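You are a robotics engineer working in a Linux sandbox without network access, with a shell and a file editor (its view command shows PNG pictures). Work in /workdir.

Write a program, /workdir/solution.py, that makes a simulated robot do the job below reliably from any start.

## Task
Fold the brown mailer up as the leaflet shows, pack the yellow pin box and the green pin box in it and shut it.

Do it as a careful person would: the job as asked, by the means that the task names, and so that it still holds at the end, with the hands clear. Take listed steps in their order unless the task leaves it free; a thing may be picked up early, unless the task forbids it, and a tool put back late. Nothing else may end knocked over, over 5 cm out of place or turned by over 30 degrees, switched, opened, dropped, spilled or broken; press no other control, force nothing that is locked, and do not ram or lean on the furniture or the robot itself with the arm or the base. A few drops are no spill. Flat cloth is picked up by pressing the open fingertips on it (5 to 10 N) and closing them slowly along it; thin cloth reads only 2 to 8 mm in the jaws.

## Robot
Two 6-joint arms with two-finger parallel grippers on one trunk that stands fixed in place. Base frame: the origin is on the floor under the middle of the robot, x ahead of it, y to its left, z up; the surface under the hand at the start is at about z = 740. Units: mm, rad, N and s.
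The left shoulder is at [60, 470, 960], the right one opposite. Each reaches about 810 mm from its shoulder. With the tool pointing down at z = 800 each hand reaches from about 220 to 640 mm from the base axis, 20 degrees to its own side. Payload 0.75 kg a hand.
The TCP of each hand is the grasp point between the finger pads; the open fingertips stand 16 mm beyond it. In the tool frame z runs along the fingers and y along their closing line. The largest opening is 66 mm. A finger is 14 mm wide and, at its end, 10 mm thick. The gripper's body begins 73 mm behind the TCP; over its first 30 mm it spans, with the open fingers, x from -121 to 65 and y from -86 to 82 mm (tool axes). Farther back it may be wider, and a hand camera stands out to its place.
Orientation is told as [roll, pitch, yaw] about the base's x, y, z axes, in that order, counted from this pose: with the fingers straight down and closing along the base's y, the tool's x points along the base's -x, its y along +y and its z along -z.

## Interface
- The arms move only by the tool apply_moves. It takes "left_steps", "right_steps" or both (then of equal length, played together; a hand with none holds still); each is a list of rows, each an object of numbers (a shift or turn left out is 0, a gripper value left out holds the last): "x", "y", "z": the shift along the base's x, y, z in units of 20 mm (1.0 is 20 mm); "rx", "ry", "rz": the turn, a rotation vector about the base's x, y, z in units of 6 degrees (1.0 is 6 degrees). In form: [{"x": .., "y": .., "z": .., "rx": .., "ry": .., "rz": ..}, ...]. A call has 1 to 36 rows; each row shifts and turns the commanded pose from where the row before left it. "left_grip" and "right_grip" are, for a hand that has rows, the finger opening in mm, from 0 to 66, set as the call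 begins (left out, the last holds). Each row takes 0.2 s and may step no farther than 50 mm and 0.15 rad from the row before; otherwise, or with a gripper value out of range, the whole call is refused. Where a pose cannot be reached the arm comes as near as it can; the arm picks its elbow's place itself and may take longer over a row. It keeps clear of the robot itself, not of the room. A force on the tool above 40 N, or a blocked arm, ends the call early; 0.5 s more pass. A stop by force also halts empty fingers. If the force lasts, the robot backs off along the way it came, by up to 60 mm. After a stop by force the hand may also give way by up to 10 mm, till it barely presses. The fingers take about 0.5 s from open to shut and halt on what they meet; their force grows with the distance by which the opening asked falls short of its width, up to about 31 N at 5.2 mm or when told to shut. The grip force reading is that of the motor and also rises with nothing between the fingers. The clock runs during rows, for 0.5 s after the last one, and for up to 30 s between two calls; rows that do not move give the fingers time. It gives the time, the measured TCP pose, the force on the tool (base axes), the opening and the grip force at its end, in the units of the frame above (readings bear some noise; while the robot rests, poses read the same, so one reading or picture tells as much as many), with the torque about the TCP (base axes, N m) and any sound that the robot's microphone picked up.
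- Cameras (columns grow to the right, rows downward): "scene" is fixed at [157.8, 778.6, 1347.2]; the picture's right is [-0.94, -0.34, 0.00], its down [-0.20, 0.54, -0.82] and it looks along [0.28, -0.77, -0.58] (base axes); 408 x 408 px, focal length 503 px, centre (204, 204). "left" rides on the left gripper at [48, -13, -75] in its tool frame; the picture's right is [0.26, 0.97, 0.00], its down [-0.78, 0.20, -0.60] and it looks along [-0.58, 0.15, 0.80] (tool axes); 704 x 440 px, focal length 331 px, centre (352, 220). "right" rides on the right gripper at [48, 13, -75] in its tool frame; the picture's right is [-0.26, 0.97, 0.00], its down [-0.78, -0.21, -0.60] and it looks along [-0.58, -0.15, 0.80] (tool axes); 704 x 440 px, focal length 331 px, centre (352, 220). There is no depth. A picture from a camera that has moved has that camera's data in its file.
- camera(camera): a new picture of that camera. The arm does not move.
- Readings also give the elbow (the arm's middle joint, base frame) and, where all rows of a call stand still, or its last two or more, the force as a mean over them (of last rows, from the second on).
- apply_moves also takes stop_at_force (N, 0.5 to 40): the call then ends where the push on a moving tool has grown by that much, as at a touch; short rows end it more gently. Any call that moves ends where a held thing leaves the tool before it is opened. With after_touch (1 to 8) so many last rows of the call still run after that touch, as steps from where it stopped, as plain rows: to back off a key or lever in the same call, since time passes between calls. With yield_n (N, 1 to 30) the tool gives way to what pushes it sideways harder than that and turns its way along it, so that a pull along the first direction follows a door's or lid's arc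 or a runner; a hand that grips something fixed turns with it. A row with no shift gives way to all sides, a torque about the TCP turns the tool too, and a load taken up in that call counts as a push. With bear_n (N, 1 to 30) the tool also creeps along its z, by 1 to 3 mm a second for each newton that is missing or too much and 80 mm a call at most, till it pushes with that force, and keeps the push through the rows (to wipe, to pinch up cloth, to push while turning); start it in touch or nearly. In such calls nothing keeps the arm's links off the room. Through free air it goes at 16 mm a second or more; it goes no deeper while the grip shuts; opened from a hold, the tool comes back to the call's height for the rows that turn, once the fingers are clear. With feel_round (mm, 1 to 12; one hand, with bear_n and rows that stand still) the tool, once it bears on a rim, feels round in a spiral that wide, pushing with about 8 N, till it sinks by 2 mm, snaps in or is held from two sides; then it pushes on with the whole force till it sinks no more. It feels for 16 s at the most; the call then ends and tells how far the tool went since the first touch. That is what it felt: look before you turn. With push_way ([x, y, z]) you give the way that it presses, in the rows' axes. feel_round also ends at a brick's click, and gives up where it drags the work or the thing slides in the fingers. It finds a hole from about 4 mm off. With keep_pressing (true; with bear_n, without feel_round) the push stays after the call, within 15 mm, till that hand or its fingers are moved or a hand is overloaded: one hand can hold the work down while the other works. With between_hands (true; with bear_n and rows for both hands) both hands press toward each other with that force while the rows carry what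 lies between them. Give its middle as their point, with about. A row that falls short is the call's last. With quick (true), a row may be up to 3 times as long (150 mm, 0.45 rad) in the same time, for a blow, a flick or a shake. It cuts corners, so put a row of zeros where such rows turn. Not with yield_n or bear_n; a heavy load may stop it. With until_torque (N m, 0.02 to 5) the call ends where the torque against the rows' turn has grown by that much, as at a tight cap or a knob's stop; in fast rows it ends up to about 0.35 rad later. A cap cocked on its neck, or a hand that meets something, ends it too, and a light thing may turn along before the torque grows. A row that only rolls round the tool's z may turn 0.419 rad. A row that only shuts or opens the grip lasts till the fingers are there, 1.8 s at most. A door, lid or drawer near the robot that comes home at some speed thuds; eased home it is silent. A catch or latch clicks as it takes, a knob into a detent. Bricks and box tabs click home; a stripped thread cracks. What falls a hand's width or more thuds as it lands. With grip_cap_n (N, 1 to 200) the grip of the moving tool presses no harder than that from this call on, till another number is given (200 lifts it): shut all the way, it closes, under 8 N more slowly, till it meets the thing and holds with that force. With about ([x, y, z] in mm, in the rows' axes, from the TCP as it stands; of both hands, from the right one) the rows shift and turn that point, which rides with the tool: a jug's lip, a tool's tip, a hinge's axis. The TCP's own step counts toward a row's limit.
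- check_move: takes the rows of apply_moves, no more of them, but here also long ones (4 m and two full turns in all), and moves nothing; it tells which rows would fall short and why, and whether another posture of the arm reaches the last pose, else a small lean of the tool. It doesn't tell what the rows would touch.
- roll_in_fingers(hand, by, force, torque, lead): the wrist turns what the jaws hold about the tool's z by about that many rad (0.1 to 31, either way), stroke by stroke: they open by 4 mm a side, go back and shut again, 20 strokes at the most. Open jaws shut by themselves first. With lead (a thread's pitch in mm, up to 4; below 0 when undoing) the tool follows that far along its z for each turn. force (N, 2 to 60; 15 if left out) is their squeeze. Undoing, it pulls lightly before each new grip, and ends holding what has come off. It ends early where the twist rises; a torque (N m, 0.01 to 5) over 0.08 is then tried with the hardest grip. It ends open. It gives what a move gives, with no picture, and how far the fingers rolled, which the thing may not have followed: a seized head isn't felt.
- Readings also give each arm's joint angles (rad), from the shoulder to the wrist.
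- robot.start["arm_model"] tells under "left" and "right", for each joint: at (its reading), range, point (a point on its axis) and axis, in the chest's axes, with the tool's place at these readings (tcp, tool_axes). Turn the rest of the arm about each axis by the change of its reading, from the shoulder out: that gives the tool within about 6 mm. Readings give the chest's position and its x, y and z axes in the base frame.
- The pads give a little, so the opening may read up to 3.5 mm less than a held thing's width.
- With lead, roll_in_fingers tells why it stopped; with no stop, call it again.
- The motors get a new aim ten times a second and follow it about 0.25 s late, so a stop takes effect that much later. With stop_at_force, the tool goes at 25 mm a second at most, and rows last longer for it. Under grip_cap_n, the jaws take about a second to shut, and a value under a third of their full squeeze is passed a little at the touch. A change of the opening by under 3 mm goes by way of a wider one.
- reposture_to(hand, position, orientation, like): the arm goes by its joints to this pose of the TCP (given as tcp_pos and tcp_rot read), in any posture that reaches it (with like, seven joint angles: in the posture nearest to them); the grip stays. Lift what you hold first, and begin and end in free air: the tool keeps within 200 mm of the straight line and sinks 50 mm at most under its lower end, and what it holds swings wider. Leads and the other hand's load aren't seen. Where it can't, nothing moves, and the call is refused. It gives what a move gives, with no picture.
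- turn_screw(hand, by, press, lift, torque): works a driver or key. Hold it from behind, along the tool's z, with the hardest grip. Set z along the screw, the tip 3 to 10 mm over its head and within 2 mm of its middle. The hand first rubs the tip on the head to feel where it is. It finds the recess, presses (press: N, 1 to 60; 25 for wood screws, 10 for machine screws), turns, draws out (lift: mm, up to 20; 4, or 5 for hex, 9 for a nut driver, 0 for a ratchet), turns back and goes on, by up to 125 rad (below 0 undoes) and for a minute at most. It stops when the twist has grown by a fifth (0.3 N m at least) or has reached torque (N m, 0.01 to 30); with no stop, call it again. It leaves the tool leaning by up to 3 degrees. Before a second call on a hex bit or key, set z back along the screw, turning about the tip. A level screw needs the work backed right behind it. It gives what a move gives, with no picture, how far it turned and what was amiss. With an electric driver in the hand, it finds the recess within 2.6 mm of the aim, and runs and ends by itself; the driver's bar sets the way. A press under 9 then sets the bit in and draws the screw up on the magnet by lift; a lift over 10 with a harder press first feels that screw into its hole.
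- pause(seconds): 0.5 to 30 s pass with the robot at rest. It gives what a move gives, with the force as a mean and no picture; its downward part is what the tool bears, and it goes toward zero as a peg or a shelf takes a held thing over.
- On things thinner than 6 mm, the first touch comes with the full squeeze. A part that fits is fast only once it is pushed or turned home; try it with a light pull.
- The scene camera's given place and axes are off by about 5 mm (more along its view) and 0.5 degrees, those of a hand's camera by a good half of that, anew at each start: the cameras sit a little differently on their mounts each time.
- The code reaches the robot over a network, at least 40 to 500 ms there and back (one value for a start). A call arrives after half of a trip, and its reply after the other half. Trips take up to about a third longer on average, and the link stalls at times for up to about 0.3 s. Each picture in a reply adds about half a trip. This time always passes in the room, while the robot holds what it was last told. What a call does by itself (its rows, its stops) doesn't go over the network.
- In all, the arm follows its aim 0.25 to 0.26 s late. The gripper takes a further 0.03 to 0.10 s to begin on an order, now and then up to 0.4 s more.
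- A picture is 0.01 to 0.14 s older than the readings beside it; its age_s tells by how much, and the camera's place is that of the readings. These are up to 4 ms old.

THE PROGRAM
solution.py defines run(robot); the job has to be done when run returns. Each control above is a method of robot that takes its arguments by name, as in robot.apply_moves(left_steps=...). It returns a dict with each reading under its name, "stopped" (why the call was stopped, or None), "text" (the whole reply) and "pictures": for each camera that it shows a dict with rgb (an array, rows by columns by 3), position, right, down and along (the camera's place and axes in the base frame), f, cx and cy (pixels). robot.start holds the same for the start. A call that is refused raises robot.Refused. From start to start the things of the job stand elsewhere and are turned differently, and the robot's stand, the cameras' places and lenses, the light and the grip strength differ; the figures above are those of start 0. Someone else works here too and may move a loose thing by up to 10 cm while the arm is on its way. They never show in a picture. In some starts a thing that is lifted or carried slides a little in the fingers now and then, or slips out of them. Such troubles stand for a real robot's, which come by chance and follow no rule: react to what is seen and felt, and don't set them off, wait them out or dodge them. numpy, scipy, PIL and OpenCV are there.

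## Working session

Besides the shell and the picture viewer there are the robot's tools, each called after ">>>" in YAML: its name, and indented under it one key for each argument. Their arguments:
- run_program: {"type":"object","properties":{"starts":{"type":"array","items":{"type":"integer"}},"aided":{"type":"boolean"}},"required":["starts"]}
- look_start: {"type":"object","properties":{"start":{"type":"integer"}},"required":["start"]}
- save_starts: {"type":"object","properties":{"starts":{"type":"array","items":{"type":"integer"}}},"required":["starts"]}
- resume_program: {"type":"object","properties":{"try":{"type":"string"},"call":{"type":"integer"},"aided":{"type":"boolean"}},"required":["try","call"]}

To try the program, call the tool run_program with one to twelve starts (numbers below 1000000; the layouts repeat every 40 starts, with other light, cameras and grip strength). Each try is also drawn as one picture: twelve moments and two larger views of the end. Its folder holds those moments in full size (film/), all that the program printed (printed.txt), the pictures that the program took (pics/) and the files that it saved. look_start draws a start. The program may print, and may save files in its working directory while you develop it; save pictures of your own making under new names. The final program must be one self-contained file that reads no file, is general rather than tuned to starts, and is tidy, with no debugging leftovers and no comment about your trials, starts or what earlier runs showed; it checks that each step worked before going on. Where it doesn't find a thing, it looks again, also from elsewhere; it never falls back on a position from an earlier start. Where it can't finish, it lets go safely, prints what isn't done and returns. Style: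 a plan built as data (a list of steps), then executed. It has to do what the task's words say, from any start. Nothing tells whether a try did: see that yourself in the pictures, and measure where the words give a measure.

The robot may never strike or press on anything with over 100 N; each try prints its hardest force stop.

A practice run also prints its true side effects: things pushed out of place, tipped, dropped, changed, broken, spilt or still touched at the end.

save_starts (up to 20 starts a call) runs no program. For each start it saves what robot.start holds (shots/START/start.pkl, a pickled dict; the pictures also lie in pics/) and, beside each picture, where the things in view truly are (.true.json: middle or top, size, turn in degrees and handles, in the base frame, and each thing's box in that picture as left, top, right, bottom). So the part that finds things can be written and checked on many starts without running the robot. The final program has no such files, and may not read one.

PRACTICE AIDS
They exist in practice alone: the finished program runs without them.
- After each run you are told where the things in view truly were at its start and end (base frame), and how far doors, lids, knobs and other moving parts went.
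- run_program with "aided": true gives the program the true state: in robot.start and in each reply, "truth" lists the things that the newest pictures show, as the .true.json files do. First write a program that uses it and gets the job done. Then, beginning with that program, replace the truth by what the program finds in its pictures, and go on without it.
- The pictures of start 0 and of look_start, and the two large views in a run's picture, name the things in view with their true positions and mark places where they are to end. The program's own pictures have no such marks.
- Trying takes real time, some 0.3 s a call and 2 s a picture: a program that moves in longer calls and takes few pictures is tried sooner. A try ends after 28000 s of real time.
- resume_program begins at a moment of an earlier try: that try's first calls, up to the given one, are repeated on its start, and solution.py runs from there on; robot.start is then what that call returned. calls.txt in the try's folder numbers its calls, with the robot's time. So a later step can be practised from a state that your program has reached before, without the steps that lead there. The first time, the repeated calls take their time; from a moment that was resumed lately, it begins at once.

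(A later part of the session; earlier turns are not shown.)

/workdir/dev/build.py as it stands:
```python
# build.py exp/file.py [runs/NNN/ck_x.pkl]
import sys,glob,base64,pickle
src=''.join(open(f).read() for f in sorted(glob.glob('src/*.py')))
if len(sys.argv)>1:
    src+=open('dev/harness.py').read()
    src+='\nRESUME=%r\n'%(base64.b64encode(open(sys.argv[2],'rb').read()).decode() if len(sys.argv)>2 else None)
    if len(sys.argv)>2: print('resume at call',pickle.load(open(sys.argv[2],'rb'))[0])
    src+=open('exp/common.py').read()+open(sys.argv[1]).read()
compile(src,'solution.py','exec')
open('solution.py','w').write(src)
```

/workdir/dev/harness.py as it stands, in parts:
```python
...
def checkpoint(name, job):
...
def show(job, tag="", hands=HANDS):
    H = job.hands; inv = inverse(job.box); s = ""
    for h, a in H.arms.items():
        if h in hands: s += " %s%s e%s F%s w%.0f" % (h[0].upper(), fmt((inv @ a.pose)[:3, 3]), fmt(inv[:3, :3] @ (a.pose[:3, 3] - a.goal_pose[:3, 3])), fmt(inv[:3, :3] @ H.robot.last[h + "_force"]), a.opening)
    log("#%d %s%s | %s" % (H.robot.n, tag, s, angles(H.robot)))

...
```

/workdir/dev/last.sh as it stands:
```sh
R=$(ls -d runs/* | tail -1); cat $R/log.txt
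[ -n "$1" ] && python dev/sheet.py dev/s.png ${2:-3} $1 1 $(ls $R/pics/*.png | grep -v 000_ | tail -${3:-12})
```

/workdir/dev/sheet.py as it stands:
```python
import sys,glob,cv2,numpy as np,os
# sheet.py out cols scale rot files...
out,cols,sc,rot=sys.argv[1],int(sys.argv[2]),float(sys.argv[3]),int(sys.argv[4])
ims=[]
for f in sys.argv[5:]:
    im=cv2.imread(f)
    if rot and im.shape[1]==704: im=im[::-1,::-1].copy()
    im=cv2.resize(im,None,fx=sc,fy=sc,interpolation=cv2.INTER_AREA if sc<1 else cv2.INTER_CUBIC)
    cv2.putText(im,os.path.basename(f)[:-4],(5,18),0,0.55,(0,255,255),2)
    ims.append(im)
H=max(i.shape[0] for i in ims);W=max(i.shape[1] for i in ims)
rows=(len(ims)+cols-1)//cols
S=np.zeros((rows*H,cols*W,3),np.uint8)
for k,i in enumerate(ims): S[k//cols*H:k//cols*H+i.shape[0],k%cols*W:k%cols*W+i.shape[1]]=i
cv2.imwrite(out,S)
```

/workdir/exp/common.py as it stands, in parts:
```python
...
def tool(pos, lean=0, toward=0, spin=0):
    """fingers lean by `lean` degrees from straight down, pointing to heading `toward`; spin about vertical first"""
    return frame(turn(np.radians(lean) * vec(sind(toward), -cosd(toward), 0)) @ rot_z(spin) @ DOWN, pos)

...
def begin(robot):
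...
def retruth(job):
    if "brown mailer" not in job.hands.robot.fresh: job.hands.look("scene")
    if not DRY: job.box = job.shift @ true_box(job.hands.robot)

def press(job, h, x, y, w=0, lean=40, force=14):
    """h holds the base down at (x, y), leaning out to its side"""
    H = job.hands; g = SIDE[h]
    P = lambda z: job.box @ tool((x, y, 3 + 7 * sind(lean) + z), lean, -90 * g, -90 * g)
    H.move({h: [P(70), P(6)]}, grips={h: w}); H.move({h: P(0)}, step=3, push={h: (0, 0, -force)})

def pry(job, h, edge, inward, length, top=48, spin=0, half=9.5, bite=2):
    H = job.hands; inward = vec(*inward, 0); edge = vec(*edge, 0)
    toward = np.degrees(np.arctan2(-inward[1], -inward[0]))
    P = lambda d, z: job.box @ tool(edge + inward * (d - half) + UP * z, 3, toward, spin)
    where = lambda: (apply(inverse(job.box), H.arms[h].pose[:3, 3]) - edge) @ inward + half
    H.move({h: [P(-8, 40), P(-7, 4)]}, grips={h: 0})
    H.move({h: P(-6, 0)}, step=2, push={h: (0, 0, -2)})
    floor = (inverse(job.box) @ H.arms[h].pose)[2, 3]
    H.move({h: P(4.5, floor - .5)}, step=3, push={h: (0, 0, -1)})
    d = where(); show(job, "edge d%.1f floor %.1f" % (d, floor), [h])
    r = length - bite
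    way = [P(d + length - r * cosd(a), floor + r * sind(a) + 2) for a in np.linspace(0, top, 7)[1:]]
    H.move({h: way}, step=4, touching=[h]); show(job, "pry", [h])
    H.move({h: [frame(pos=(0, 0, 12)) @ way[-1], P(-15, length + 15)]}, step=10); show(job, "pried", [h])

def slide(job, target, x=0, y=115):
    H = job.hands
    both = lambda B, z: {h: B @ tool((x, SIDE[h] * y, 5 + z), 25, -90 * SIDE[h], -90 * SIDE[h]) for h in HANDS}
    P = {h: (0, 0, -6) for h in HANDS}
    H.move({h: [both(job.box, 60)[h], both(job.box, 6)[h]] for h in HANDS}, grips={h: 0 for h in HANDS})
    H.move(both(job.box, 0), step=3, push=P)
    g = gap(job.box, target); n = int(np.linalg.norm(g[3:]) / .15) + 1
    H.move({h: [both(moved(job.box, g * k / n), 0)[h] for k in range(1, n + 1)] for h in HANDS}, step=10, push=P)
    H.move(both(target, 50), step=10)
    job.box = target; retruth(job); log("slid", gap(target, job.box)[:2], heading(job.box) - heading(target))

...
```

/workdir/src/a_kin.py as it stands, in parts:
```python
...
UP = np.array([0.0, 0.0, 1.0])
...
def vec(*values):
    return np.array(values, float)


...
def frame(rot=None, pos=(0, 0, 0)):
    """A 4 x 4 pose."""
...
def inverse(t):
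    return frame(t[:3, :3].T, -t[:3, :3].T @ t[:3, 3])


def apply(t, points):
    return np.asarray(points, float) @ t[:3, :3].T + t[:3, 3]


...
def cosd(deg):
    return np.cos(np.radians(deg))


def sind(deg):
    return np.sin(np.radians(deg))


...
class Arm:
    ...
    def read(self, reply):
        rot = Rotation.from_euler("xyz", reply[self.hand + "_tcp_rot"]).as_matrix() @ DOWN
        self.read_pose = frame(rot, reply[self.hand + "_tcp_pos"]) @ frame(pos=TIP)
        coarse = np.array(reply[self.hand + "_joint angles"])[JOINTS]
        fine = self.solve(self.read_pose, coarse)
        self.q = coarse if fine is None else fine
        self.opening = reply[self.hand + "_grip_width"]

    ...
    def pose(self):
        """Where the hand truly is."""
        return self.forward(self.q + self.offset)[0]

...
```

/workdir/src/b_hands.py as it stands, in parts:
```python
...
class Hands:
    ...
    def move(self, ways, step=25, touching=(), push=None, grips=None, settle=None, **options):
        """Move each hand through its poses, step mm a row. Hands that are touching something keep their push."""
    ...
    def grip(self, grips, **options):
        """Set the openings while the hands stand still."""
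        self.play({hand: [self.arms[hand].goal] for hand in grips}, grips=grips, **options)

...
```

View /workdir/start0/pics/000_scene.png

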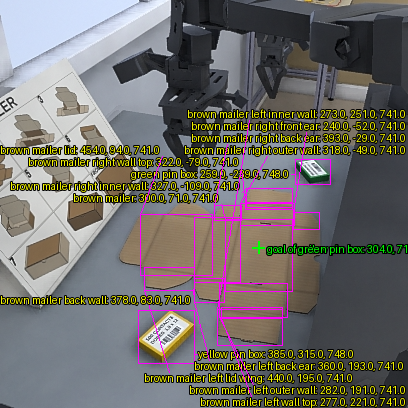

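```bash
cd /workdir && for r in 019 020 021 022 023; do echo == $r; cat runs/${r}_start38/log.txt | cut -c1-190 | tail -28; done; cat exp/e3.py; cat dev/dry.py dev/pre.py dev/shape.py
```

```text
== 019
left 278 278
right 280 288
#10  L(-40,173,110) e(2,-1,0) F(10,-10,-5) w66 R(-34,-175,110) e(0,1,0) F(11,12,-4) w66 | M=(343,13,741)/-92/0
left 193 205
right 168 183
box [ 5.8 -0.7  2.   0.   0.  -0. ] [array([ 2. ,  0. , -0.2, -4.2, -3.2,  1.5]), array([-2. , -0.1, -0. ,  2.8,  1. , -0.7])]
== checkpoint cal call 12 time 12.2
#13  L(0,68,29) e(0,-2,-1) F(-11,6,5) w0 R(71,-155,30) e(1,1,0) F(-13,-14,3) w0 | M=(343,13,741)/-92/0
#14  L(0,70,9) e(0,0,0) F(3,-2,5) w0 R(71,-155,4) e(1,1,-0) F(-11,-13,6) w0 | M=(343,13,741)/-92/0
#15  L(0,70,7) e(0,0,0) F(-12,8,19) w0 R(71,-153,-0) e(1,1,-0) F(-4,-6,5) w0 | M=(343,13,741)/-92/0
== checkpoint pre call 17 time 17.8
#18 r50 R(71,-152,-1) e(1,-4,0) F(-13,-18,7) w0 | M=(343,13,741)/-92/0
#19 r47 R(71,-147,-1) e(1,-2,0) F(-11,-18,5) w0 | M=(343,13,741)/-92/0
#20 r44 R(72,-147,-1) e(2,-5,0) F(-13,-20,7) w0 | M=(343,13,741)/-92/0
#21 r41 R(72,-146,-1) e(2,-8,0) F(-17,-24,11) w0 | M=(344,13,741)/-92/0
#23 a3 R(72,-147,-0) e(2,-7,-2) F(-2,-6,-6) w0 | M=(344,13,741)/-92/0
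#24 a6 R(72,-146,1) e(2,-7,-3) F(-3,-10,-7) w0 | rbe=2 M=(344,12,741)/-91/0
#25 a10 R(72,-146,2) e(2,-7,-6) F(3,-2,-8) w0 | rbe=2 M=(344,12,741)/-91/0
#27 a15 R(73,-146,5) e(3,-7,-6) F(3,-4,-9) w0 | rbe=7 M=(344,12,741)/-91/0
#28 a20 R(73,-145,9) e(3,-8,-5) F(1,-7,-10) w0 | rbe=11 M=(344,12,741)/-91/0
#29 a30 R(73,-144,15) e(3,-10,-6) F(0,-10,-9) w0 | rbe=19 M=(344,12,741)/-91/0
#31 a45 R(76,-136,27) e(6,-12,-0) F(-10,-24,5) w0 | rbe=35 M=(346,13,741)/-91/0
#32 a60 R(77,-124,38) e(7,-8,6) F(-12,-22,8) w0 | rbe=55 M=(346,13,741)/-90/0
#33 a75 R(76,-110,46) e(6,-2,9) F(-10,-19,8) w0 | rbe=76 M=(346,13,741)/-90/0
#34 a90 R(76,-98,48) e(6,-1,10) F(-11,-17,6) w0 | rbe=90 M=(346,13,741)/-90/0
#36  L(1,70,7) e(1,0,0) F(-4,5,18) w0 R(70,-176,43) e(0,0,-2) F(14,16,-7) w0 | rbe=46 M=(346,13,741)/-90/0
#37  L(1,70,7) e(1,0,0) F(-5,5,17) w0 R(70,-176,43) e(0,0,-2) F(11,13,-5) w0 | rbe=46 M=(346,12,741)/-90/0
== checkpoint up call 38 time 42.0
== 020
#41 top80 R(75,-106,38) e(3,-3,3) F(-13,-15,2) w0 | rbe=82 M=(347,12,741)/-90/0
#42 free | rbe=46 M=(347,12,741)/-90/0
#44 top105 R(72,-92,36) e(0,-2,1) F(-13,-16,3) w0 | rbe=104 M=(347,12,742)/-90/0
#45 free | rbe=52 M=(347,13,741)/-90/0
#47 top120 R(74,-82,31) e(2,-1,-0) F(-13,-16,3) w0 | rbe=120 M=(347,13,741)/-90/0
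#48 free | rbe=60 M=(347,13,741)/-90/0
#50 top135 R(73,-75,27) e(1,-1,0) F(-14,-17,4) w0 | rbe=132 M=(347,13,741)/-90/0
#51 free | rbe=67 M=(347,13,741)/-90/0
#54 top135 R(72,-74,27) e(0,0,1) F(-6,-8,3) w0 | rbe=134 M=(347,13,741)/-90/0
#55 free | rbe=79 M=(347,13,741)/-90/0
#57 top150 R(72,-68,21) e(0,1,1) F(-12,-15,6) w0 | rbe=146 M=(347,13,741)/-90/0
#58 free | rbe=82 M=(347,13,741)/-90/0
#60 top165 R(73,-65,14) e(1,1,3) F(-11,-15,6) w0 | rbe=158 M=(347,13,741)/-90/0
#61 free | rbe=87 M=(347,13,741)/-90/0
#62 later | rbe=87 M=(347,13,741)/-90/0
== checkpoint up call 62 time 118.7
== 021
#41 top105 t45.6 | rbe=102 M=(347,12,741)/-90/0
#42 free | rbe=50 M=(347,12,741)/-90/0
#45 top105 t53.8 | rbe=107 M=(347,13,741)/-90/0
#46 free | rbe=60 M=(347,13,741)/-90/0
#49 top105 t65.0 | rbe=107 M=(347,13,741)/-90/0
#50 free | rbe=62 M=(347,13,741)/-90/0
#53 top105 t82.3 | rbe=107 M=(347,13,741)/-90/0
#54 free | rbe=62 M=(347,13,741)/-90/0
#57 top105 t111.5 | rbe=109 M=(347,13,741)/-90/0
#58 free | rbe=64 M=(347,13,741)/-90/0
#61 top105 t146.7 | rbe=107 M=(347,14,741)/-90/0
#62 free | rbe=64 M=(347,14,741)/-90/0
#64 low55 | rbe=50 M=(347,14,741)/-90/0
#65 free | rbe=51 M=(347,14,741)/-90/0
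#66 low40 | rbe=36 M=(347,14,741)/-90/0
#67 free | rbe=51 M=(347,14,741)/-90/0
#68 low25 | rbe=9 M=(347,14,741)/-90/0
#69 free | rbe=30 M=(347,14,741)/-90/0
#70 low10 | rbe=6 M=(347,14,741)/-90/0
#71 free | rbe=26 M=(347,14,741)/-90/0
#73 low10 | rbe=1 M=(347,14,741)/-90/0
#74 free | rbe=18 M=(347,14,741)/-90/0
#75 later | rbe=18 M=(347,14,741)/-90/0
== 022
#18 edge d-0.2 floor -0.8 R(161,-138,-1) e(3,-6,1) F(-22,-26,8) w0 | M=(345,11,741)/-91/0
#19 pry R(161,-138,4) e(3,-4,-5) F(23,19,-9) w0 | rw=4 M=(345,11,741)/-91/0
#20 pry R(162,-136,10) e(4,-5,-4) F(-4,-8,-8) w0 | B=2 rw=8 M=(346,11,741)/-91/0
#21 pry R(163,-135,17) e(5,-6,-3) F(-3,-8,-7) w0 | B=3 rw=13 M=(347,11,741)/-90/0
#22 pry R(164,-132,23) e(6,-8,-3) F(-17,-23,0) w0 | B=4 L=1 rw=20 M=(348,10,741)/-90/0
#23 pry R(165,-124,33) e(7,-5,1) F(-20,-25,3) w0 | B=2 L=1 rw=38 M=(348,10,741)/-90/0
#24 pry R(165,-118,37) e(7,-5,1) F(-20,-27,3) w0 | L=1 rw=49 M=(348,10,741)/-90/0
#25 pry R(165,-111,41) e(7,-4,2) F(-20,-26,2) w0 | rw=59 M=(349,10,741)/-90/0
#26 pry R(157,-97,42) e(-1,2,1) F(-20,-20,2) w0 | rw=30 M=(349,10,741)/-90/0
#27 pried R(156,-152,61) e(-2,1,-5) F(22,21,-4) w0 | rw=30 M=(349,10,741)/-90/0
== checkpoint wing call 29 time 38.2
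#33  L(0,67,8) e(3,-1,0) F(-5,5,17) w50 R(174,-110,22) e(6,-7,-0) F(-14,-14,8) w27 | rw=10 M=(351,10,741)/-88/0
#34  L(0,67,8) e(3,-1,0) F(-4,3,16) w50 R(177,-112,23) e(9,-9,0) F(-9,-14,7) w0 | rw=24 M=(353,10,741)/-87/0
#35 wall10 L(0,67,8) e(3,-1,0) F(-4,4,16) w50 R(159,-100,40) e(-4,5,-0) F(16,9,-11) w0 | rw=30 M=(353,10,741)/-87/0
#36 wall25 L(0,67,8) e(3,-1,0) F(-4,4,16) w50 R(150,-105,64) e(-1,3,-1) F(14,9,-11) w0 | rw=30 M=(353,10,741)/-87/0
#37 wall45 L(0,67,8) e(3,-1,0) F(-3,4,16) w50 R(126,-108,92) e(-1,2,1) F(4,3,5) w0 | rw=30 M=(353,10,741)/-87/0
#38 wall70 L(0,67,8) e(3,-1,0) F(-4,4,16) w50 R(89,-110,111) e(-2,2,0) F(-11,-4,7) w0 | rw=30 M=(353,10,741)/-87/0
#39 wall90 L(0,67,8) e(3,-1,0) F(-3,3,15) w50 R(62,-107,117) e(-3,4,0) F(-13,-5,8) w0 | rw=30 M=(353,10,741)/-87/0
#40 wall112 L(0,67,8) e(3,-1,0) F(-3,4,15) w50 R(26,-107,117) e(-4,3,2) F(12,6,-11) w0 | ?rw=30 M=(353,10,741)/-87/0
#43  L(0,67,8) e(3,-1,0) F(-3,3,15) w50 R(26,-107,117) e(-4,3,2) F(10,4,-9) w0 | ?rw=30 M=(353,10,741)/-87/0
#44  L(0,67,8) e(4,-1,0) F(-4,4,15) w50 R(95,-110,109) e(-2,2,1) F(3,1,4) w0 | rw=30 M=(353,10,741)/-87/0
#47  L(0,67,8) e(4,-1,0) F(-3,4,15) w50 R(101,-159,109) e(-1,3,2) F(12,5,-13) w36 | rw=30 M=(353,10,741)/-87/0
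== checkpoint back1 call 47 time 69.8
TROUBLE the right hand cannot reach a place that it needs
== 023
slid [7.2 3.8] 0.03720088273600074
== checkpoint slid call 16 time 21.2
#21 edge d-1.3 floor -0.8 R(168,-139,-1) e(2,-6,0) F(-20,-20,6) w0 | M=(318,-18,741)/-89/0
#22 pry R(166,-123,31) e(0,-1,-3) F(-15,-14,-0) w0 | M=(319,-18,741)/-88/0
#23 pried R(167,-149,57) e(1,3,-4) F(18,16,-6) w0 | M=(319,-18,741)/-88/0
#26  L(1,66,8) e(2,-1,0) F(-5,6,17) w49 R(168,-99,26) e(0,-2,1) F(-15,-9,6) w44 | M=(319,-18,741)/-88/0
#27  L(1,66,8) e(2,-1,0) F(-4,5,16) w49 R(168,-101,23) e(0,-1,-0) F(3,2,5) w0 | M=(319,-18,741)/-88/0
#28 wall10 L(1,65,8) e(2,-2,0) F(-6,6,17) w49 R(162,-105,39) e(-1,0,-1) F(15,8,-12) w0 | M=(319,-18,741)/-88/0
#29 wall25 L(1,65,8) e(2,-2,0) F(-5,5,16) w49 R(150,-108,65) e(0,0,-0) F(13,8,-10) w0 | M=(319,-18,741)/-88/0
#30 wall45 L(1,65,8) e(2,-2,0) F(-5,6,16) w49 R(125,-111,92) e(-1,-1,1) F(5,2,5) w0 | M=(320,-18,741)/-88/0
#31 wall70 L(1,65,8) e(2,-2,0) F(-5,5,16) w49 R(91,-111,111) e(0,1,-0) F(-11,-3,9) w0 | M=(320,-18,741)/-88/0
#32 wall90 L(1,65,8) e(2,-2,0) F(-4,5,16) w49 R(65,-112,117) e(0,-1,-0) F(-12,-5,10) w0 | M=(320,-18,741)/-88/0
#33 wall112 L(1,65,8) e(2,-2,0) F(-4,4,15) w49 R(29,-112,116) e(0,-2,1) F(12,5,-10) w0 | M=(320,-18,741)/-88/0
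#36  L(1,65,8) e(2,-2,0) F(-4,3,16) w49 R(29,-112,116) e(0,-2,1) F(10,3,-10) w0 | M=(320,-19,741)/-88/0
#37  L(2,65,8) e(3,-2,0) F(-3,3,16) w49 R(97,-113,108) e(-1,-1,-0) F(5,1,3) w0 | M=(320,-19,741)/-88/0
#40  L(2,65,8) e(3,-2,0) F(-3,4,16) w49 R(101,-162,106) e(0,0,-1) F(12,4,-14) w36 | M=(320,-19,741)/-88/0
== checkpoint back1 call 40 time 64.1
#41  L(1,66,8) e(3,-2,0) F(-3,1,15) w49 R(92,-70,29) e(-2,-2,1) F(-15,-9,7) w0 | M=(320,-19,741)/-89/0
#42 a70 L(1,66,8) e(3,-2,0) F(-3,3,16) w49 R(75,-69,37) e(0,-1,-1) F(18,9,-10) w0 | M=(320,-19,741)/-89/0
#43 a90 L(1,66,8) e(3,-2,0) F(-2,3,16) w49 R(62,-69,41) e(0,-1,-2) F(15,7,-10) w0 | M=(320,-19,741)/-89/0
#44 a110 L(1,66,8) e(3,-2,0) F(-3,2,16) w49 R(48,-69,42) e(1,-1,-2) F(15,8,-10) w0 | M=(320,-19,741)/-89/0
#45  L(-1,188,59) e(-1,-2,-1) F(9,-7,-9) w49 R(47,-69,43) e(0,-1,-2) F(14,7,-9) w0 | M=(319,-16,742)/-88/0
#47 a125 R(34,-69,39) e(-1,-1,-2) F(13,7,-11) w0 | M=(319,-16,742)/-88/0
#48 a140 R(25,-70,33) e(0,-2,-2) F(11,7,-11) w0 | M=(319,-16,742)/-88/0
#49 a156 R(17,-69,25) e(0,-1,-2) F(11,8,-12) w0 | M=(319,-16,742)/-88/0
#51  | M=(319,-16,742)/-88/0
#53  L(-3,190,61) e(-3,0,1) F(5,-2,-5) w49 R(89,-151,36) e(-1,-1,-1) F(16,7,-11) w0 | M=(319,-16,742)/-88/0
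== checkpoint back call 53 time 90.3
def main(robot):
    job, H = begin(robot)
    job.box = job.box @ frame(rot_z(2), (3, -1, 0))
    M = lambda *a, **k: job.box @ tool(*a, **k)
    def at(a, r, lean=10, side=1):
        return M((72, -89.8 - r * cosd(a) - 8 * side, 3 + r * sind(a)), lean, 90, 0)
    H.move({"left": M((0, 70, 7), 35, -90, -60)}, push={"left": (0, 0, -14)})
    for top, wait in ((105, 0), (105, 3), (105, 6), (105, 12), (105, 24), (105, 30)):
        H.move({"right": [at(20, 50), at(20, 36)]}, step=15)
        H.move({"right": [at(a, 33) for a in list(range(30, top, 25)) + [top]]}, step=15, touching=HANDS)
        if wait: H.robot.pause(seconds=wait)
        show(job, "top%d t%.1f" % (top, H.robot.last["time"]), [])
        H.move({"right": [at(a, 33) for a in list(range(top - 25, 29, -25))] + [at(20, 50)]}, step=15, touching=HANDS); show(job, "free", [])
    H.move({"right": [at(30, 70), at(70, 70), at(110, 70), at(110, 35, 0, -1)]}, step=15)
    for low, wait in ((55, 0), (40, 0), (25, 0), (10, 0), (10, 10)):
        H.move({"right": [at(a, 30, 0, -1 + (a < 40) * .8) for a in list(range(90, low, -20)) + [low]]}, step=15, touching=HANDS)
        if wait: H.robot.pause(seconds=wait)
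        show(job, "low%d" % low, [])
        H.move({"right": [at(a, 33, 0, -1) for a in list(range(low + 20, 110, 25))]}, step=15, touching=HANDS); show(job, "free", [])
    H.robot.pause(seconds=15); show(job, "later", [])
# dry run of solution.py on an ideal robot: dry.py START
import sys,pickle,os,numpy as np,runpy,traceback
from scipy.spatial.transform import Rotation as Rot
os.makedirs('/tmp/dry',exist_ok=True);st=pickle.load(open(f'/workdir/shots/{sys.argv[1]}/start.pkl','rb'))
import json
st['truth']=[t for c in('scene','left','right') for t in json.load(open(f'/workdir/shots/{sys.argv[1]}/pics/000_{c}.true.json'))['things']]
os.chdir('/tmp/dry');G=runpy.run_path('/workdir/solution.py');G=G['run'].__globals__
cur={}
orig=G['Arm'].rows_for
def rows_for(self,path):
    cur[self.hand]=(self,path);return orig(self,path)
G['Arm'].rows_for=rows_for
G['Arm'].learn=lambda s,b:None
sys.path.insert(0,'/workdir/dev');import shape
from scipy.spatial import cKDTree
NOW={};W={}
def cloud(a,q,w):
    T,J,pts=a.forward(q+a.offset);B=G['apply'](T,shape.body(a.hand));F=G['apply'](T,shape.fingers(w))
    ring=np.array([[np.cos(t),np.sin(t)] for t in np.arange(0,6.28,.5)]);ax=G["unit"](pts[3]-pts[4]);u=np.cross(ax,[0,0,1]);u/=np.linalg.norm(u);v=np.cross(ax,u)
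    A=np.vstack([pts[4]+ax*s+32*ring@np.array([u,v]) for s in range(0,280,12)])
    return F,np.vstack([B,A])
def check(n,k,last):
    worst={}
    for i in range(max(len(cur[h][1]) for h in('left','right') if h+'_steps' in k)):
        for h in('left','right'):
            if h+'_steps' in k: NOW[h]=cloud(cur[h][0],cur[h][1][i],k.get(h+'_grip',last[h+'_grip_width']))
        for h in NOW:
            P=np.vstack(NOW[h])
            for name,d in(('shelf',np.maximum(P[:,0]-188,np.maximum(P[:,2]-838,792-P[:,2])).min()),('table',NOW[h][1][:,2].min()-740-5)):
                worst[h+' '+name]=min(worst.get(h+' '+name,99),d)
        if len(NOW)==2: worst['hands']=min(worst.get('hands',99),cKDTree(np.vstack(NOW['left'])).query(np.vstack(NOW['right']),distance_upper_bound=40)[0].min()-12)
    bad={k:round(v) for k,v in worst.items() if v<0}
    if bad:
        f=[x for x in traceback.extract_stack() if x.filename.endswith('solution.py')];key=[(x.line[:70]) for x in f if x.name not in('move','play','_send','call','grip')][-1];W.setdefault(key,{}).update({k:min(v,W.get(key,{}).get(k,0)) for k,v in bad.items()})
class R:
    class Refused(Exception):pass
    start=st;last={k:v for k,v in st.items() if k!='pictures'};rows=0
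    def apply_moves(s,**k):
        r=dict(s.last);check(0,k,r)
        for h in('left','right'):
            if h+'_steps' in k:
                a,p=cur[h];T=a.forward(p[-1])[0]@G['frame'](pos=-G['TIP']);n=len(p);assert 0<n<=36
                r[h+'_tcp_pos']=list(T[:3,3]);r[h+'_tcp_rot']=list(Rot.from_matrix(T[:3,:3]@G['DOWN']).as_euler('xyz'))
                r[h+'_joint angles']=list(np.insert(p[-1],2,0));r[h+'_grip_width']=k.get(h+'_grip',r[h+'_grip_width'])
        r['time']+=.2*n+.7;s.last=r;return r
    def camera(s,camera): return {'pictures':st['pictures']}
    def pause(s,seconds): return s.last
if G.get('RESUME'):
    import base64
    state=pickle.loads(base64.b64decode(G['RESUME']))[1]
    for h,d in state['hands']['arms'].items():
        T=d['read_pose']@G['frame'](pos=-G['TIP'])
        R.last[h+'_tcp_pos']=list(T[:3,3]);R.last[h+'_tcp_rot']=list(Rot.from_matrix(T[:3,:3]@G['DOWN']).as_euler('xyz'));R.last[h+'_joint angles']=list(np.insert(d['q'],2,0));R.last[h+'_grip_width']=d['opening']
r=R()
try: G['run'](r);print('dry ok, time',round(r.last['time']))
except BaseException: print(traceback.format_exc()[-900:]);os.system('tail -2 log.txt')
for k,v in W.items(): print('WARN',v,k)
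import sys,pickle,glob
sys.path.insert(0,'dev');import shape
exec(''.join(open(f).read() for f in sorted(glob.glob('src/*.py'))));exec(open('exp/common.py').read().split('class Job')[0])
np.set_printoptions(precision=2,suppress=True,linewidth=200)
st=pickle.load(open('shots/38/start.pkl','rb'));A={h:Arm(st,h) for h in HANDS}
# gripper surface points in the fingertip frame (dev only)
import numpy as np
def boxpts(x0,x1,y0,y1,s0,s1,d=6):
    g=np.stack(np.meshgrid(*[np.linspace(a,b,max(2,int(abs(b-a)/d)+1)) for a,b in((x0,x1),(y0,y1),(-s0,-s1))],indexing='ij'),-1)
    m=np.zeros(g.shape[:3],bool);m[[0,-1]]=1;m[:,[0,-1]]=1;m[:,:,[0,-1]]=1
    return g[m]
def fingers(w):
    P=[]
    for s in np.r_[0:20:2,20:90:4]:
        x0=np.interp(s,[0,70,75,89],[-5,-34,-25,-25]);x1=np.interp(s,[0,50,66,75,89],[5,14,27,18,18])
        y0=min(.138*s,8);y1=np.interp(s,[0,22,50,68,89],[1.7,12.5,22,26,26])
        for g in(1,-1): P.append(boxpts(x0,x1,g*(w/2+y0),g*(w/2+y1),s,s,4))
    return np.vstack([np.vstack(P)+[3,0,1]]+[boxpts(-7,7,g*w/2,g*(w/2+9),0,30,3) for g in(1,-1)])
def body(hand):
    g=-1 if hand=='left' else 1
    return np.vstack([boxpts(-36,22,-80,80,89,120),boxpts(-38,14,-30,30,120,150),boxpts(-122,-65,-27,27,108,155),boxpts(-65,-35,-10,10,128,150),boxpts(20,62,g*13-13,g*13+13,85,110),boxpts(-35,35,-35,35,150,240,10)])+[3,0,1]
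```

View /workdir/dev/ortho.png

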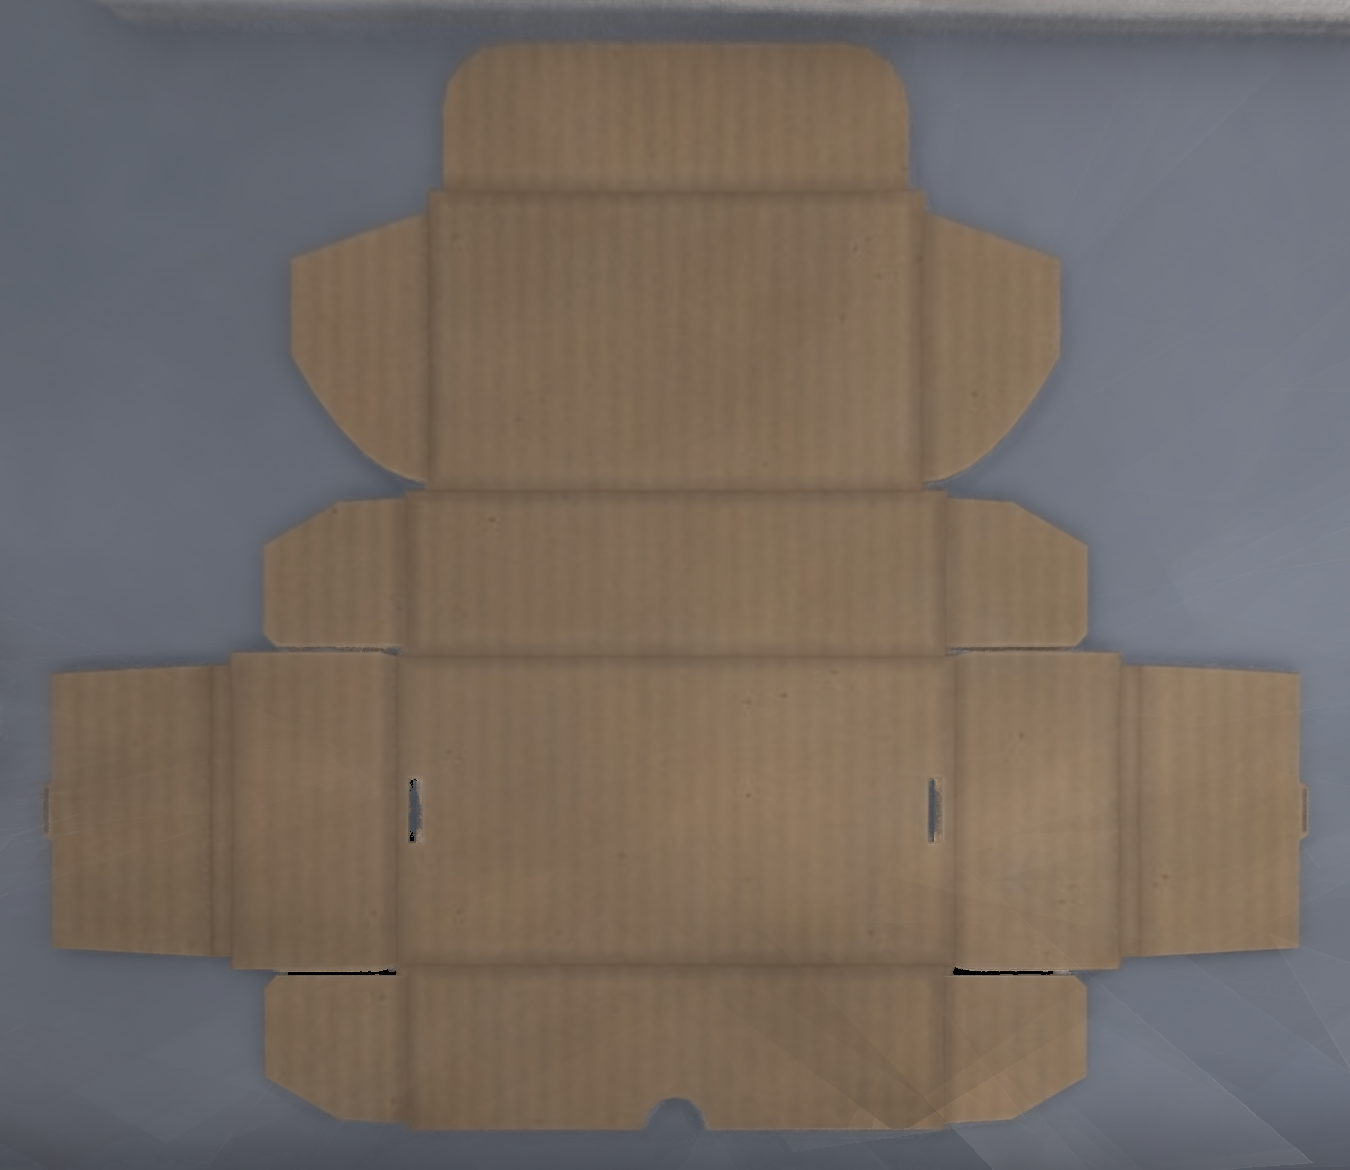

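```bash
cd /workdir && python - <<'E'
s=open('exp/common.py').read()
a=s.index('def pry(');b=s.index('def slide(')
s=s[:a]+'''def pry(job, h, edge, inward, length, top=52, spin=0, cap=3, parts=1, lean=3.7):
    H = job.hands; inward = vec(*inward, 0); edge = vec(*edge, 0)
    toward = np.degrees(np.arctan2(inward[1], inward[0]))
    P = lambda d, z: job.box @ tool(edge + inward * (d + 28) + UP * (z + 42 * sind(lean)), lean, toward, spin)
    H.move({h: [P(0, 40), P(-1, 5)]}, grips={h: 66}, settle=1.5)
    H.move({h: P(0, -1)}, step=2, push={h: (0, 0, -3)}); show(job, "down", [h])
    H.grip({h: 0}, grip_cap_n=cap); show(job, "bite %.1f" % H.reply[h + "_grasp_force"], [h])
    way = [P(length * (1 - cosd(a)), length * sind(a)) for a in np.linspace(0, top, 7)[1:]]
    for k in range(parts):
        H.move({h: way[k * 6 // parts:(k + 1) * 6 // parts]}, step=4, touching=[h]); show(job, "pry %.1f" % H.reply[h + "_grasp_force"], [h])
    H.grip({h: 66}, grip_cap_n=200)
    H.move({h: [frame(pos=job.box[:3, :3] @ (-inward * 25 + 10 * UP)) @ way[-1]]}, step=10); show(job, "pried", [h])

'''+s[b:]
open('exp/common.py','w').write(s)
E
cat > exp/e5.py <<'E'
def main(robot):
    job, H = begin(robot)
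    press(job, "left", 0, 65, 50); checkpoint("held", job)
    pry(job, "right", (166, -128), (0, 1), 46, parts=6)
    pry(job, "right", (-20, -208), (0, 1), 55, parts=3, cap=2)
E
python dev/build.py exp/e5.py runs/023_start38/ck_slid.pkl && python dev/dry.py 38
```

```text
resume at call 16
dry ok, time 31
```

>>> resume_program:
  try: "runs/023_start38"
  call: 16
  aided: true

```text
start 38: the program ran to its end; ended at 71 s after 26 calls; force stops 0; side effects: pin mailer is still touched; picture: runs/024_start38/film.png
truly, at the start (base frame, mm): brown mailer middle [343.0, 13.0, 741.0], turned -92.0 degrees; yellow pin box middle [388.0, 283.0, 748.0], turned -130.0 degrees; brown mailer inside top [347.0, 12.0, 743.0], turned -92.0 degrees; green pin box middle [416.0, -288.0, 748.0], turned 139.0 degrees; brown mailer left outer wall middle [347.0, 133.0, 741.0], turned to -0.0 degrees (shut 90.0, open 0.0); brown mailer left wall top middle [348.0, 164.0, 741.0], turned to -0.0 degrees (shut 90.0, open 0.0); brown mailer left front ear middle [269.0, 127.0, 741.0], turned to -0.0 degrees (shut 90.0, open 0.0); brown mailer left inner wall middle [349.0, 194.0, 741.0], turned to -0.0 degrees (shut 90.0, open 0.0); brown mailer left back ear middle [424.0, 123.0, 741.0], turned to 0.0 degrees (shut 90.0, open 0.0); brown mailer front wall middle [265.0, 15.0, 741.0], turned to 0.0 degrees (shut 90.0, open 0.0); brown mailer back wall middle [423.0, 10.0, 741.0], turned to -0.0 degrees (shut 90.0, open 0.0); brown mailer left lid wing middle [503.0, 110.0, 741.0], turned to 0.0 degrees (shut 90.0, open 0.0); brown mailer right wall top middle [339.0, -139.0, 741.0], turned to -0.0 degrees (shut 90.0, open 0.0); brown mailer right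 outer wall middle [340.0, -108.0, 741.0], turned to -0.0 degrees (shut 90.0, open 0.0); brown mailer right inner wall middle [338.0, -169.0, 741.0], turned to -0.0 degrees (shut 90.0, open 0.0); brown mailer right back ear middle [418.0, -102.0, 741.0], turned to 0.0 degrees (shut 90.0, open 0.0)
truly, at the end (base frame, mm): brown mailer middle [320.0, -19.0, 741.0], turned -89.0 degrees; yellow pin box middle [388.0, 283.0, 748.0], turned -130.0 degrees; brown mailer inside top [324.0, -19.0, 743.0], turned -89.0 degrees; green pin box middle [416.0, -288.0, 748.0], turned 139.0 degrees; brown mailer left outer wall middle [317.0, 102.0, 742.0], turned to 0.2 degrees (shut 90.0, open 0.0); brown mailer right inner wall middle [324.0, -201.0, 742.0], turned to 0.3 degrees (shut 90.0, open 0.0); brown mailer left wall top middle [316.0, 133.0, 742.0], turned to 0.2 degrees (shut 90.0, open 0.0); brown mailer right wall top middle [323.0, -171.0, 742.0], turned to 0.4 degrees (shut 90.0, open 0.0); brown mailer left back ear middle [395.0, 95.0, 742.0], turned to 0.1 degrees (shut 90.0, open 0.0); brown mailer left front ear middle [240.0, 91.0, 742.0], turned to 0.1 degrees (shut 90.0, open 0.0); brown mailer right outer wall middle [322.0, -140.0, 742.0], turned to 0.4 degrees (shut 90.0, open 0.0); brown mailer left inner wall middle [316.0, 163.0, 742.0], turned to -0.0 degrees (shut 90.0, open 0.0); brown mailer back wall middle [399.0, -18.0, 742.0], turned to 0.0 degrees (shut 90.0, open 0.0); brown mailer front wall middle [241.0, -21.0, 742.0], turned to 0.1 degrees (shut 90.0, open 0.0); brown mailer right front ear middle [244.0, -133.0, 742.0], turned to 0.0 degrees (shut 90.0, open 0.0); brown mailer right back ear middle [400.0, -130.0, 742.0], turned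 to 0.0 degrees (shut 90.0, open 0.0)
truly, parts that move: brown mailer left outer wall turns from 90 (shut) to 0 (open) degrees: -0 at the start, -0 to 0.2 on the way, 0.2 at the end; brown mailer left wall top turns from 90 (shut) to 0 (open) degrees: -0 at the start, -0 to 0.2 on the way, 0.2 at the end; brown mailer left front ear turns from 90 (shut) to 0 (open) degrees: -0 at the start, -0 to 0.1 on the way, 0.1 at the end; brown mailer left inner wall turns from 90 (shut) to 0 (open) degrees: -0 at the start, -0 to -0 on the way, -0 at the end; brown mailer left back ear turns from 90 (shut) to 0 (open) degrees: 0 at the start, 0 to 0.1 on the way, 0.1 at the end; brown mailer front wall turns from 90 (shut) to 0 (open) degrees: 0 at the start, 0 to 0.1 on the way, 0.1 at the end; brown mailer back wall turns from 90 (shut) to 0 (open) degrees: -0 at the start, -0 to -0 on the way, 0 at the end; brown mailer left lid wing turns from 90 (shut) to 0 (open) degrees: 0 at the start, 0 to 0 on the way, 0 at the end
```

```bash
cd /workdir && sh dev/last.sh
```

```text
== checkpoint held call 18 time 24.2
#23 down R(168,-99,2) e(2,1,-0) F(1,-1,6) w66 | M=(318,-18,741)/-89/0
#24 bite 2.7 R(169,-103,1) e(3,-3,-1) F(-11,-13,7) w55 | M=(319,-18,741)/-89/0
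#25 pry 0.1 R(165,-99,6) e(-1,0,-3) F(0,-1,-9) w42 | rw=1 M=(319,-18,741)/-89/0
#26 pry 0.0 R(165,-99,12) e(-1,-1,-4) F(-1,0,-10) w26 | rw=1 M=(319,-18,741)/-89/0
#27 pry 0.1 R(165,-96,19) e(-1,-1,-4) F(-2,-3,-8) w8 | rw=1 M=(319,-18,741)/-89/0
#28 pry 16.4 R(167,-92,28) e(1,-1,-1) F(-4,-5,-8) w0 | rw=1 M=(319,-18,741)/-89/0
#29 pry 16.7 R(165,-89,29) e(-1,-2,-6) F(-14,-12,-0) w0 | rw=1 M=(319,-19,741)/-89/0
#30 pry 16.3 R(167,-83,38) e(1,-1,-1) F(-19,-18,2) w0 | rw=1 M=(319,-19,741)/-89/0
#32 pried R(167,-107,47) e(1,0,-2) F(22,18,-6) w66 | rw=1 M=(319,-19,741)/-89/0
#36 down R(-21,-181,1) e(-1,-1,-1) F(-7,-9,9) w66 | ?rw=1 M=(319,-19,741)/-89/0
#37 bite 2.5 R(-20,-181,1) e(0,-1,-1) F(-5,-5,12) w63 | ?rw=1 M=(319,-19,741)/-89/0
#38 pry 0.1 R(-19,-176,19) e(1,1,0) F(0,1,-8) w34 | ?rw=1 M=(320,-19,741)/-89/0
#39 pry 10.0 R(-20,-171,34) e(0,0,0) F(-1,-3,-11) w0 | ?rw=1 M=(320,-19,741)/-89/0
#40 pry 9.4 R(-20,-160,47) e(0,-1,1) F(-2,-2,-11) w0 | ?rw=1 M=(320,-19,741)/-89/0
#42 pried R(-19,-183,57) e(1,1,1) F(8,12,-6) w66 | ?rw=1 M=(320,-19,741)/-89/0
```

```bash
cd /workdir && python - <<'E'
s=open('exp/common.py').read()
a=s.index('def pry(');b=s.index('def slide(')
s=s[:a]+'''def pry(job, h, edge, inward, length, top=48, spin=0, half=9.5, force=12, lean=3):
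    H = job.hands; inward = vec(*inward, 0); edge = vec(*edge, 0)
    toward = np.degrees(np.arctan2(-inward[1], -inward[0]))
    P = lambda d, z: job.box @ tool(edge + inward * (d - half) + UP * z, lean, toward, spin)
    where = lambda: (apply(inverse(job.box), H.arms[h].pose[:3, 3]) - edge) @ inward + half
    F = job.box[:3, :3] @ inward * force
    H.move({h: [P(-8, 40), P(-7, 4)]}, grips={h: 0})
    H.move({h: P(-6, -1)}, step=2, push={h: (0, 0, -2)})
    floor = (inverse(job.box) @ H.arms[h].pose)[2, 3]
    H.move({h: P(0, -1.5)}, step=2, push={h: F - 2 * UP})
    d = where(); show(job, "edge d%.1f floor %.1f" % (d, floor), [h])
    arc = lambda a: P(d + length * (1 - cosd(a)), floor + length * sind(a))
    H.move({h: [arc(a) for a in (2, 4, 6, 9, 12, 16)] + [arc(a) for a in np.linspace(21, top, 6)]}, step=5, push={h: F}); show(job, "pry", [h])
    out = lambda r: P(d + length - r * cosd(top), floor + r * sind(top))
    H.move({h: out(length + 25)}, step=10); show(job, "pried", [h])

'''+s[b:]
open('exp/common.py','w').write(s)
E
cat > exp/e5.py <<'E'
def main(robot):
    job, H = begin(robot)
    def up(h): H.move({h: frame(pos=(0, 0, 50)) @ H.arms[h].pose})
    press(job, "left", 160, 50, 40)
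    pry(job, "right", (166, -128), (0, 1), 46); up("left"); retruth(job); show(job, "", [])
    press(job, "left", 0, 65, 50)
    pry(job, "right", (-20, -208), (0, 1), 55, force=9); retruth(job); show(job, "", [])
    up("left"); press(job, "left", -70, 65, 30)
    pry(job, "right", (-72, -137), (0, 1), 47, force=6); retruth(job); show(job, "", [])
    up("left"); up("right"); H.move({"left": job.box @ tool((0, 230, 60))})
    press(job, "right", 0, -50, 50)
    pry(job, "left", (-20, 208), (0, -1), 55, force=12); retruth(job); show(job, "", [])
    up("right"); press(job, "right", 75, -50, 30)
    pry(job, "left", (72, 137), (0, -1), 47, force=9); retruth(job); show(job, "", [])
E
python dev/build.py exp/e5.py runs/023_start38/ck_slid.pkl && python dev/dry.py 38
```

```text
resume at call 16
dry ok, time 76
WARN {'left shelf': -16} H.move({h: [P(70), P(6)]}, grips={h: w}); H.move({h: P(0)}, step=3, pu
WARN {'left shelf': -16, 'right shelf': -3} H.move({h: [P(-8, 40), P(-7, 4)]}, grips={h: 0})
WARN {'left shelf': -16, 'right shelf': -3} H.move({h: P(-6, -1)}, step=2, push={h: (0, 0, -2)})
WARN {'left shelf': -16, 'right shelf': -3} H.move({h: P(0, -1.5)}, step=2, push={h: F - 2 * UP})
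WARN {'left shelf': -16, 'right shelf': -3} H.move({h: [arc(a) for a in (2, 4, 6, 9, 12, 16)] + [arc(a) for a in n
WARN {'left shelf': -16} H.move({h: out(length + 25)}, step=10); show(job, "pried", [h])
WARN {'left shelf': -12} def up(h): H.move({h: frame(pos=(0, 0, 50)) @ H.arms[h].pose})
```

>>> resume_program:
  try: "runs/023_start38"
  call: 16
  aided: true

```text
start 38: the program ran to its end; ended at 82 s after 31 calls; force stops 1, the hardest at 40 N; side effects: pin mailer is still touched; picture: runs/025_start38/film.png
truly, at the start (base frame, mm): brown mailer middle [343.0, 13.0, 741.0], turned -92.0 degrees; yellow pin box middle [388.0, 283.0, 748.0], turned -130.0 degrees; brown mailer inside top [347.0, 12.0, 743.0], turned -92.0 degrees; green pin box middle [416.0, -288.0, 748.0], turned 139.0 degrees; brown mailer left outer wall middle [347.0, 133.0, 741.0], turned to -0.0 degrees (shut 90.0, open 0.0); brown mailer left wall top middle [348.0, 164.0, 741.0], turned to -0.0 degrees (shut 90.0, open 0.0); brown mailer left front ear middle [269.0, 127.0, 741.0], turned to -0.0 degrees (shut 90.0, open 0.0); brown mailer left inner wall middle [349.0, 194.0, 741.0], turned to -0.0 degrees (shut 90.0, open 0.0); brown mailer left back ear middle [424.0, 123.0, 741.0], turned to 0.0 degrees (shut 90.0, open 0.0); brown mailer front wall middle [265.0, 15.0, 741.0], turned to 0.0 degrees (shut 90.0, open 0.0); brown mailer back wall middle [423.0, 10.0, 741.0], turned to -0.0 degrees (shut 90.0, open 0.0); brown mailer left lid wing middle [503.0, 110.0, 741.0], turned to 0.0 degrees (shut 90.0, open 0.0); brown mailer right wall top middle [339.0, -139.0, 741.0], turned to -0.0 degrees (shut 90.0, open 0.0); brown mailer right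 outer wall middle [340.0, -108.0, 741.0], turned to -0.0 degrees (shut 90.0, open 0.0); brown mailer right inner wall middle [338.0, -169.0, 741.0], turned to -0.0 degrees (shut 90.0, open 0.0); brown mailer right back ear middle [418.0, -102.0, 741.0], turned to 0.0 degrees (shut 90.0, open 0.0)
truly, at the end (base frame, mm): brown mailer middle [322.0, -19.0, 741.0], turned -88.0 degrees; yellow pin box middle [388.0, 283.0, 748.0], turned -130.0 degrees; brown mailer inside top [326.0, -18.0, 743.0], turned -88.0 degrees; green pin box middle [416.0, -288.0, 748.0], turned 139.0 degrees; brown mailer left inner wall middle [316.0, 163.0, 742.0], turned to -0.0 degrees (shut 90.0, open 0.0); brown mailer right outer wall middle [326.0, -140.0, 742.0], turned to 0.0 degrees (shut 90.0, open 0.0); brown mailer left wall top middle [317.0, 133.0, 742.0], turned to 0.2 degrees (shut 90.0, open 0.0); brown mailer right wall top middle [327.0, -170.0, 742.0], turned to 2.7 degrees (shut 90.0, open 0.0); brown mailer right back ear middle [403.0, -128.0, 742.0], turned to 0.0 degrees (shut 90.0, open 0.0); brown mailer right front ear middle [248.0, -133.0, 742.0], turned to 0.0 degrees (shut 90.0, open 0.0); brown mailer back wall middle [401.0, -16.0, 741.0], turned to 0.0 degrees (shut 90.0, open 0.0); brown mailer front wall middle [243.0, -21.0, 742.0], turned to 0.0 degrees (shut 90.0, open 0.0); brown mailer left outer wall middle [318.0, 102.0, 742.0], turned to 0.2 degrees (shut 90.0, open 0.0); brown mailer right inner wall middle [328.0, -200.0, 748.0], turned to 10.3 degrees (shut 90.0, open 0.0); brown mailer left front ear middle [241.0, 91.0, 742.0], turned to 0.0 degrees (shut 90.0, open 0.0); brown mailer left back ear middle [396.0, 96.0, 742.0], turned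 to 0.3 degrees (shut 90.0, open 0.0)
truly, parts that move: brown mailer left outer wall turns from 90 (shut) to 0 (open) degrees: -0 at the start, -0 to 0.2 on the way, 0.2 at the end; brown mailer left wall top turns from 90 (shut) to 0 (open) degrees: -0 at the start, -0 to 0.2 on the way, 0.2 at the end; brown mailer left front ear turns from 90 (shut) to 0 (open) degrees: -0 at the start, -0 to -0 on the way, 0 at the end; brown mailer left inner wall turns from 90 (shut) to 0 (open) degrees: -0 at the start, -0 to -0 on the way, -0 at the end; brown mailer left back ear turns from 90 (shut) to 0 (open) degrees: 0 at the start, 0 to 0.3 on the way, 0.3 at the end; brown mailer front wall turns from 90 (shut) to 0 (open) degrees: 0 at the start, 0 to 0.1 on the way, 0 at the end; brown mailer back wall turns from 90 (shut) to 0 (open) degrees: -0 at the start, -0 to -0 on the way, 0 at the end; brown mailer left lid wing turns from 90 (shut) to 0 (open) degrees: 0 at the start, 0 to 0.2 on the way, 0.2 at the end
TROUBLE a move was stopped: stopped in row 3 (left hand): the force on the tool passed its limit at 40 N (the readings are from after the stop); the commanded pose is now the measured one pry(job, "left", (-20, 208), (0, -1), 55, force=12); retruth(job); show(job, "",
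```

```bash
cd /workdir && sh dev/last.sh
```

```text
#21 edge d-0.8 floor -0.9 R(166,-138,-0) e(0,-1,1) F(-20,-22,6) w0 | M=(319,-18,742)/-89/0
#22 pry R(167,-130,25) e(1,-7,-8) F(-11,-17,0) w0 | rw=34 M=(320,-18,742)/-88/0
#23 pried R(165,-139,48) e(-1,1,-4) F(18,16,-6) w0 | rw=12 M=(320,-18,742)/-88/0
#24  | rw=12 M=(319,-17,742)/-88/0
#29 edge d-2.7 floor -1.0 R(-21,-220,-1) e(-1,-3,1) F(-9,-16,7) w0 | ?rw=12 M=(321,-21,741)/-88/0
#30 pry R(-19,-203,40) e(1,-1,0) F(-5,-11,-5) w0 | rt=17 ri=30 ?rw=12 M=(321,-21,741)/-88/0
#31 pried R(-18,-219,58) e(2,-1,-0) F(9,9,-8) w0 | rt=3 ri=10 ?rw=12 M=(322,-21,741)/-88/0
#31  | rt=3 ri=10 ?rw=12 M=(322,-21,741)/-88/0
#37 edge d-3.9 floor -0.6 R(-73,-150,-0) e(-1,-4,1) F(-9,-19,14) w0 | rt=3 ri=10 ?rw=12 M=(321,-21,741)/-88/0
#38 pry R(-70,-131,35) e(2,4,1) F(0,-2,-9) w0 | rt=3 ri=10 ?rw=12 M=(321,-21,741)/-88/0
#39 pried R(-71,-152,52) e(1,0,-0) F(7,13,-9) w0 | rt=3 ri=10 ?rw=12 M=(321,-22,741)/-88/0
#39  | rt=3 ri=10 ?rw=12 M=(321,-22,741)/-88/0
TROUBLE a move was stopped: stopped in row 3 (left hand): the force on the tool passed its limit at 40 N (the readings are from after the stop); the commanded pose is now the measured one
```

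```bash
cd /workdir && tail -5 runs/025_start38/calls.txt | cut -c1-600; ls runs/025_start38 runs/025_start38/film
```

```text
43 76.2 s apply_moves
44 77.4 s apply_moves
45 78.9 s apply_moves
46 80.3 s apply_moves
47 81.8 s apply_moves
runs/025_start38:
calls.txt
film
film.png
log.txt
printed.txt
servo.pkl
solution.py

runs/025_start38/film:
00_12s.png
01_17s.png
02_24s.png
03_30s.png
04_35s.png
05_41s.png
06_52s.png
07_58s.png
08_64s.png
09_72s.png
10_77s.png
11_82s.png
```

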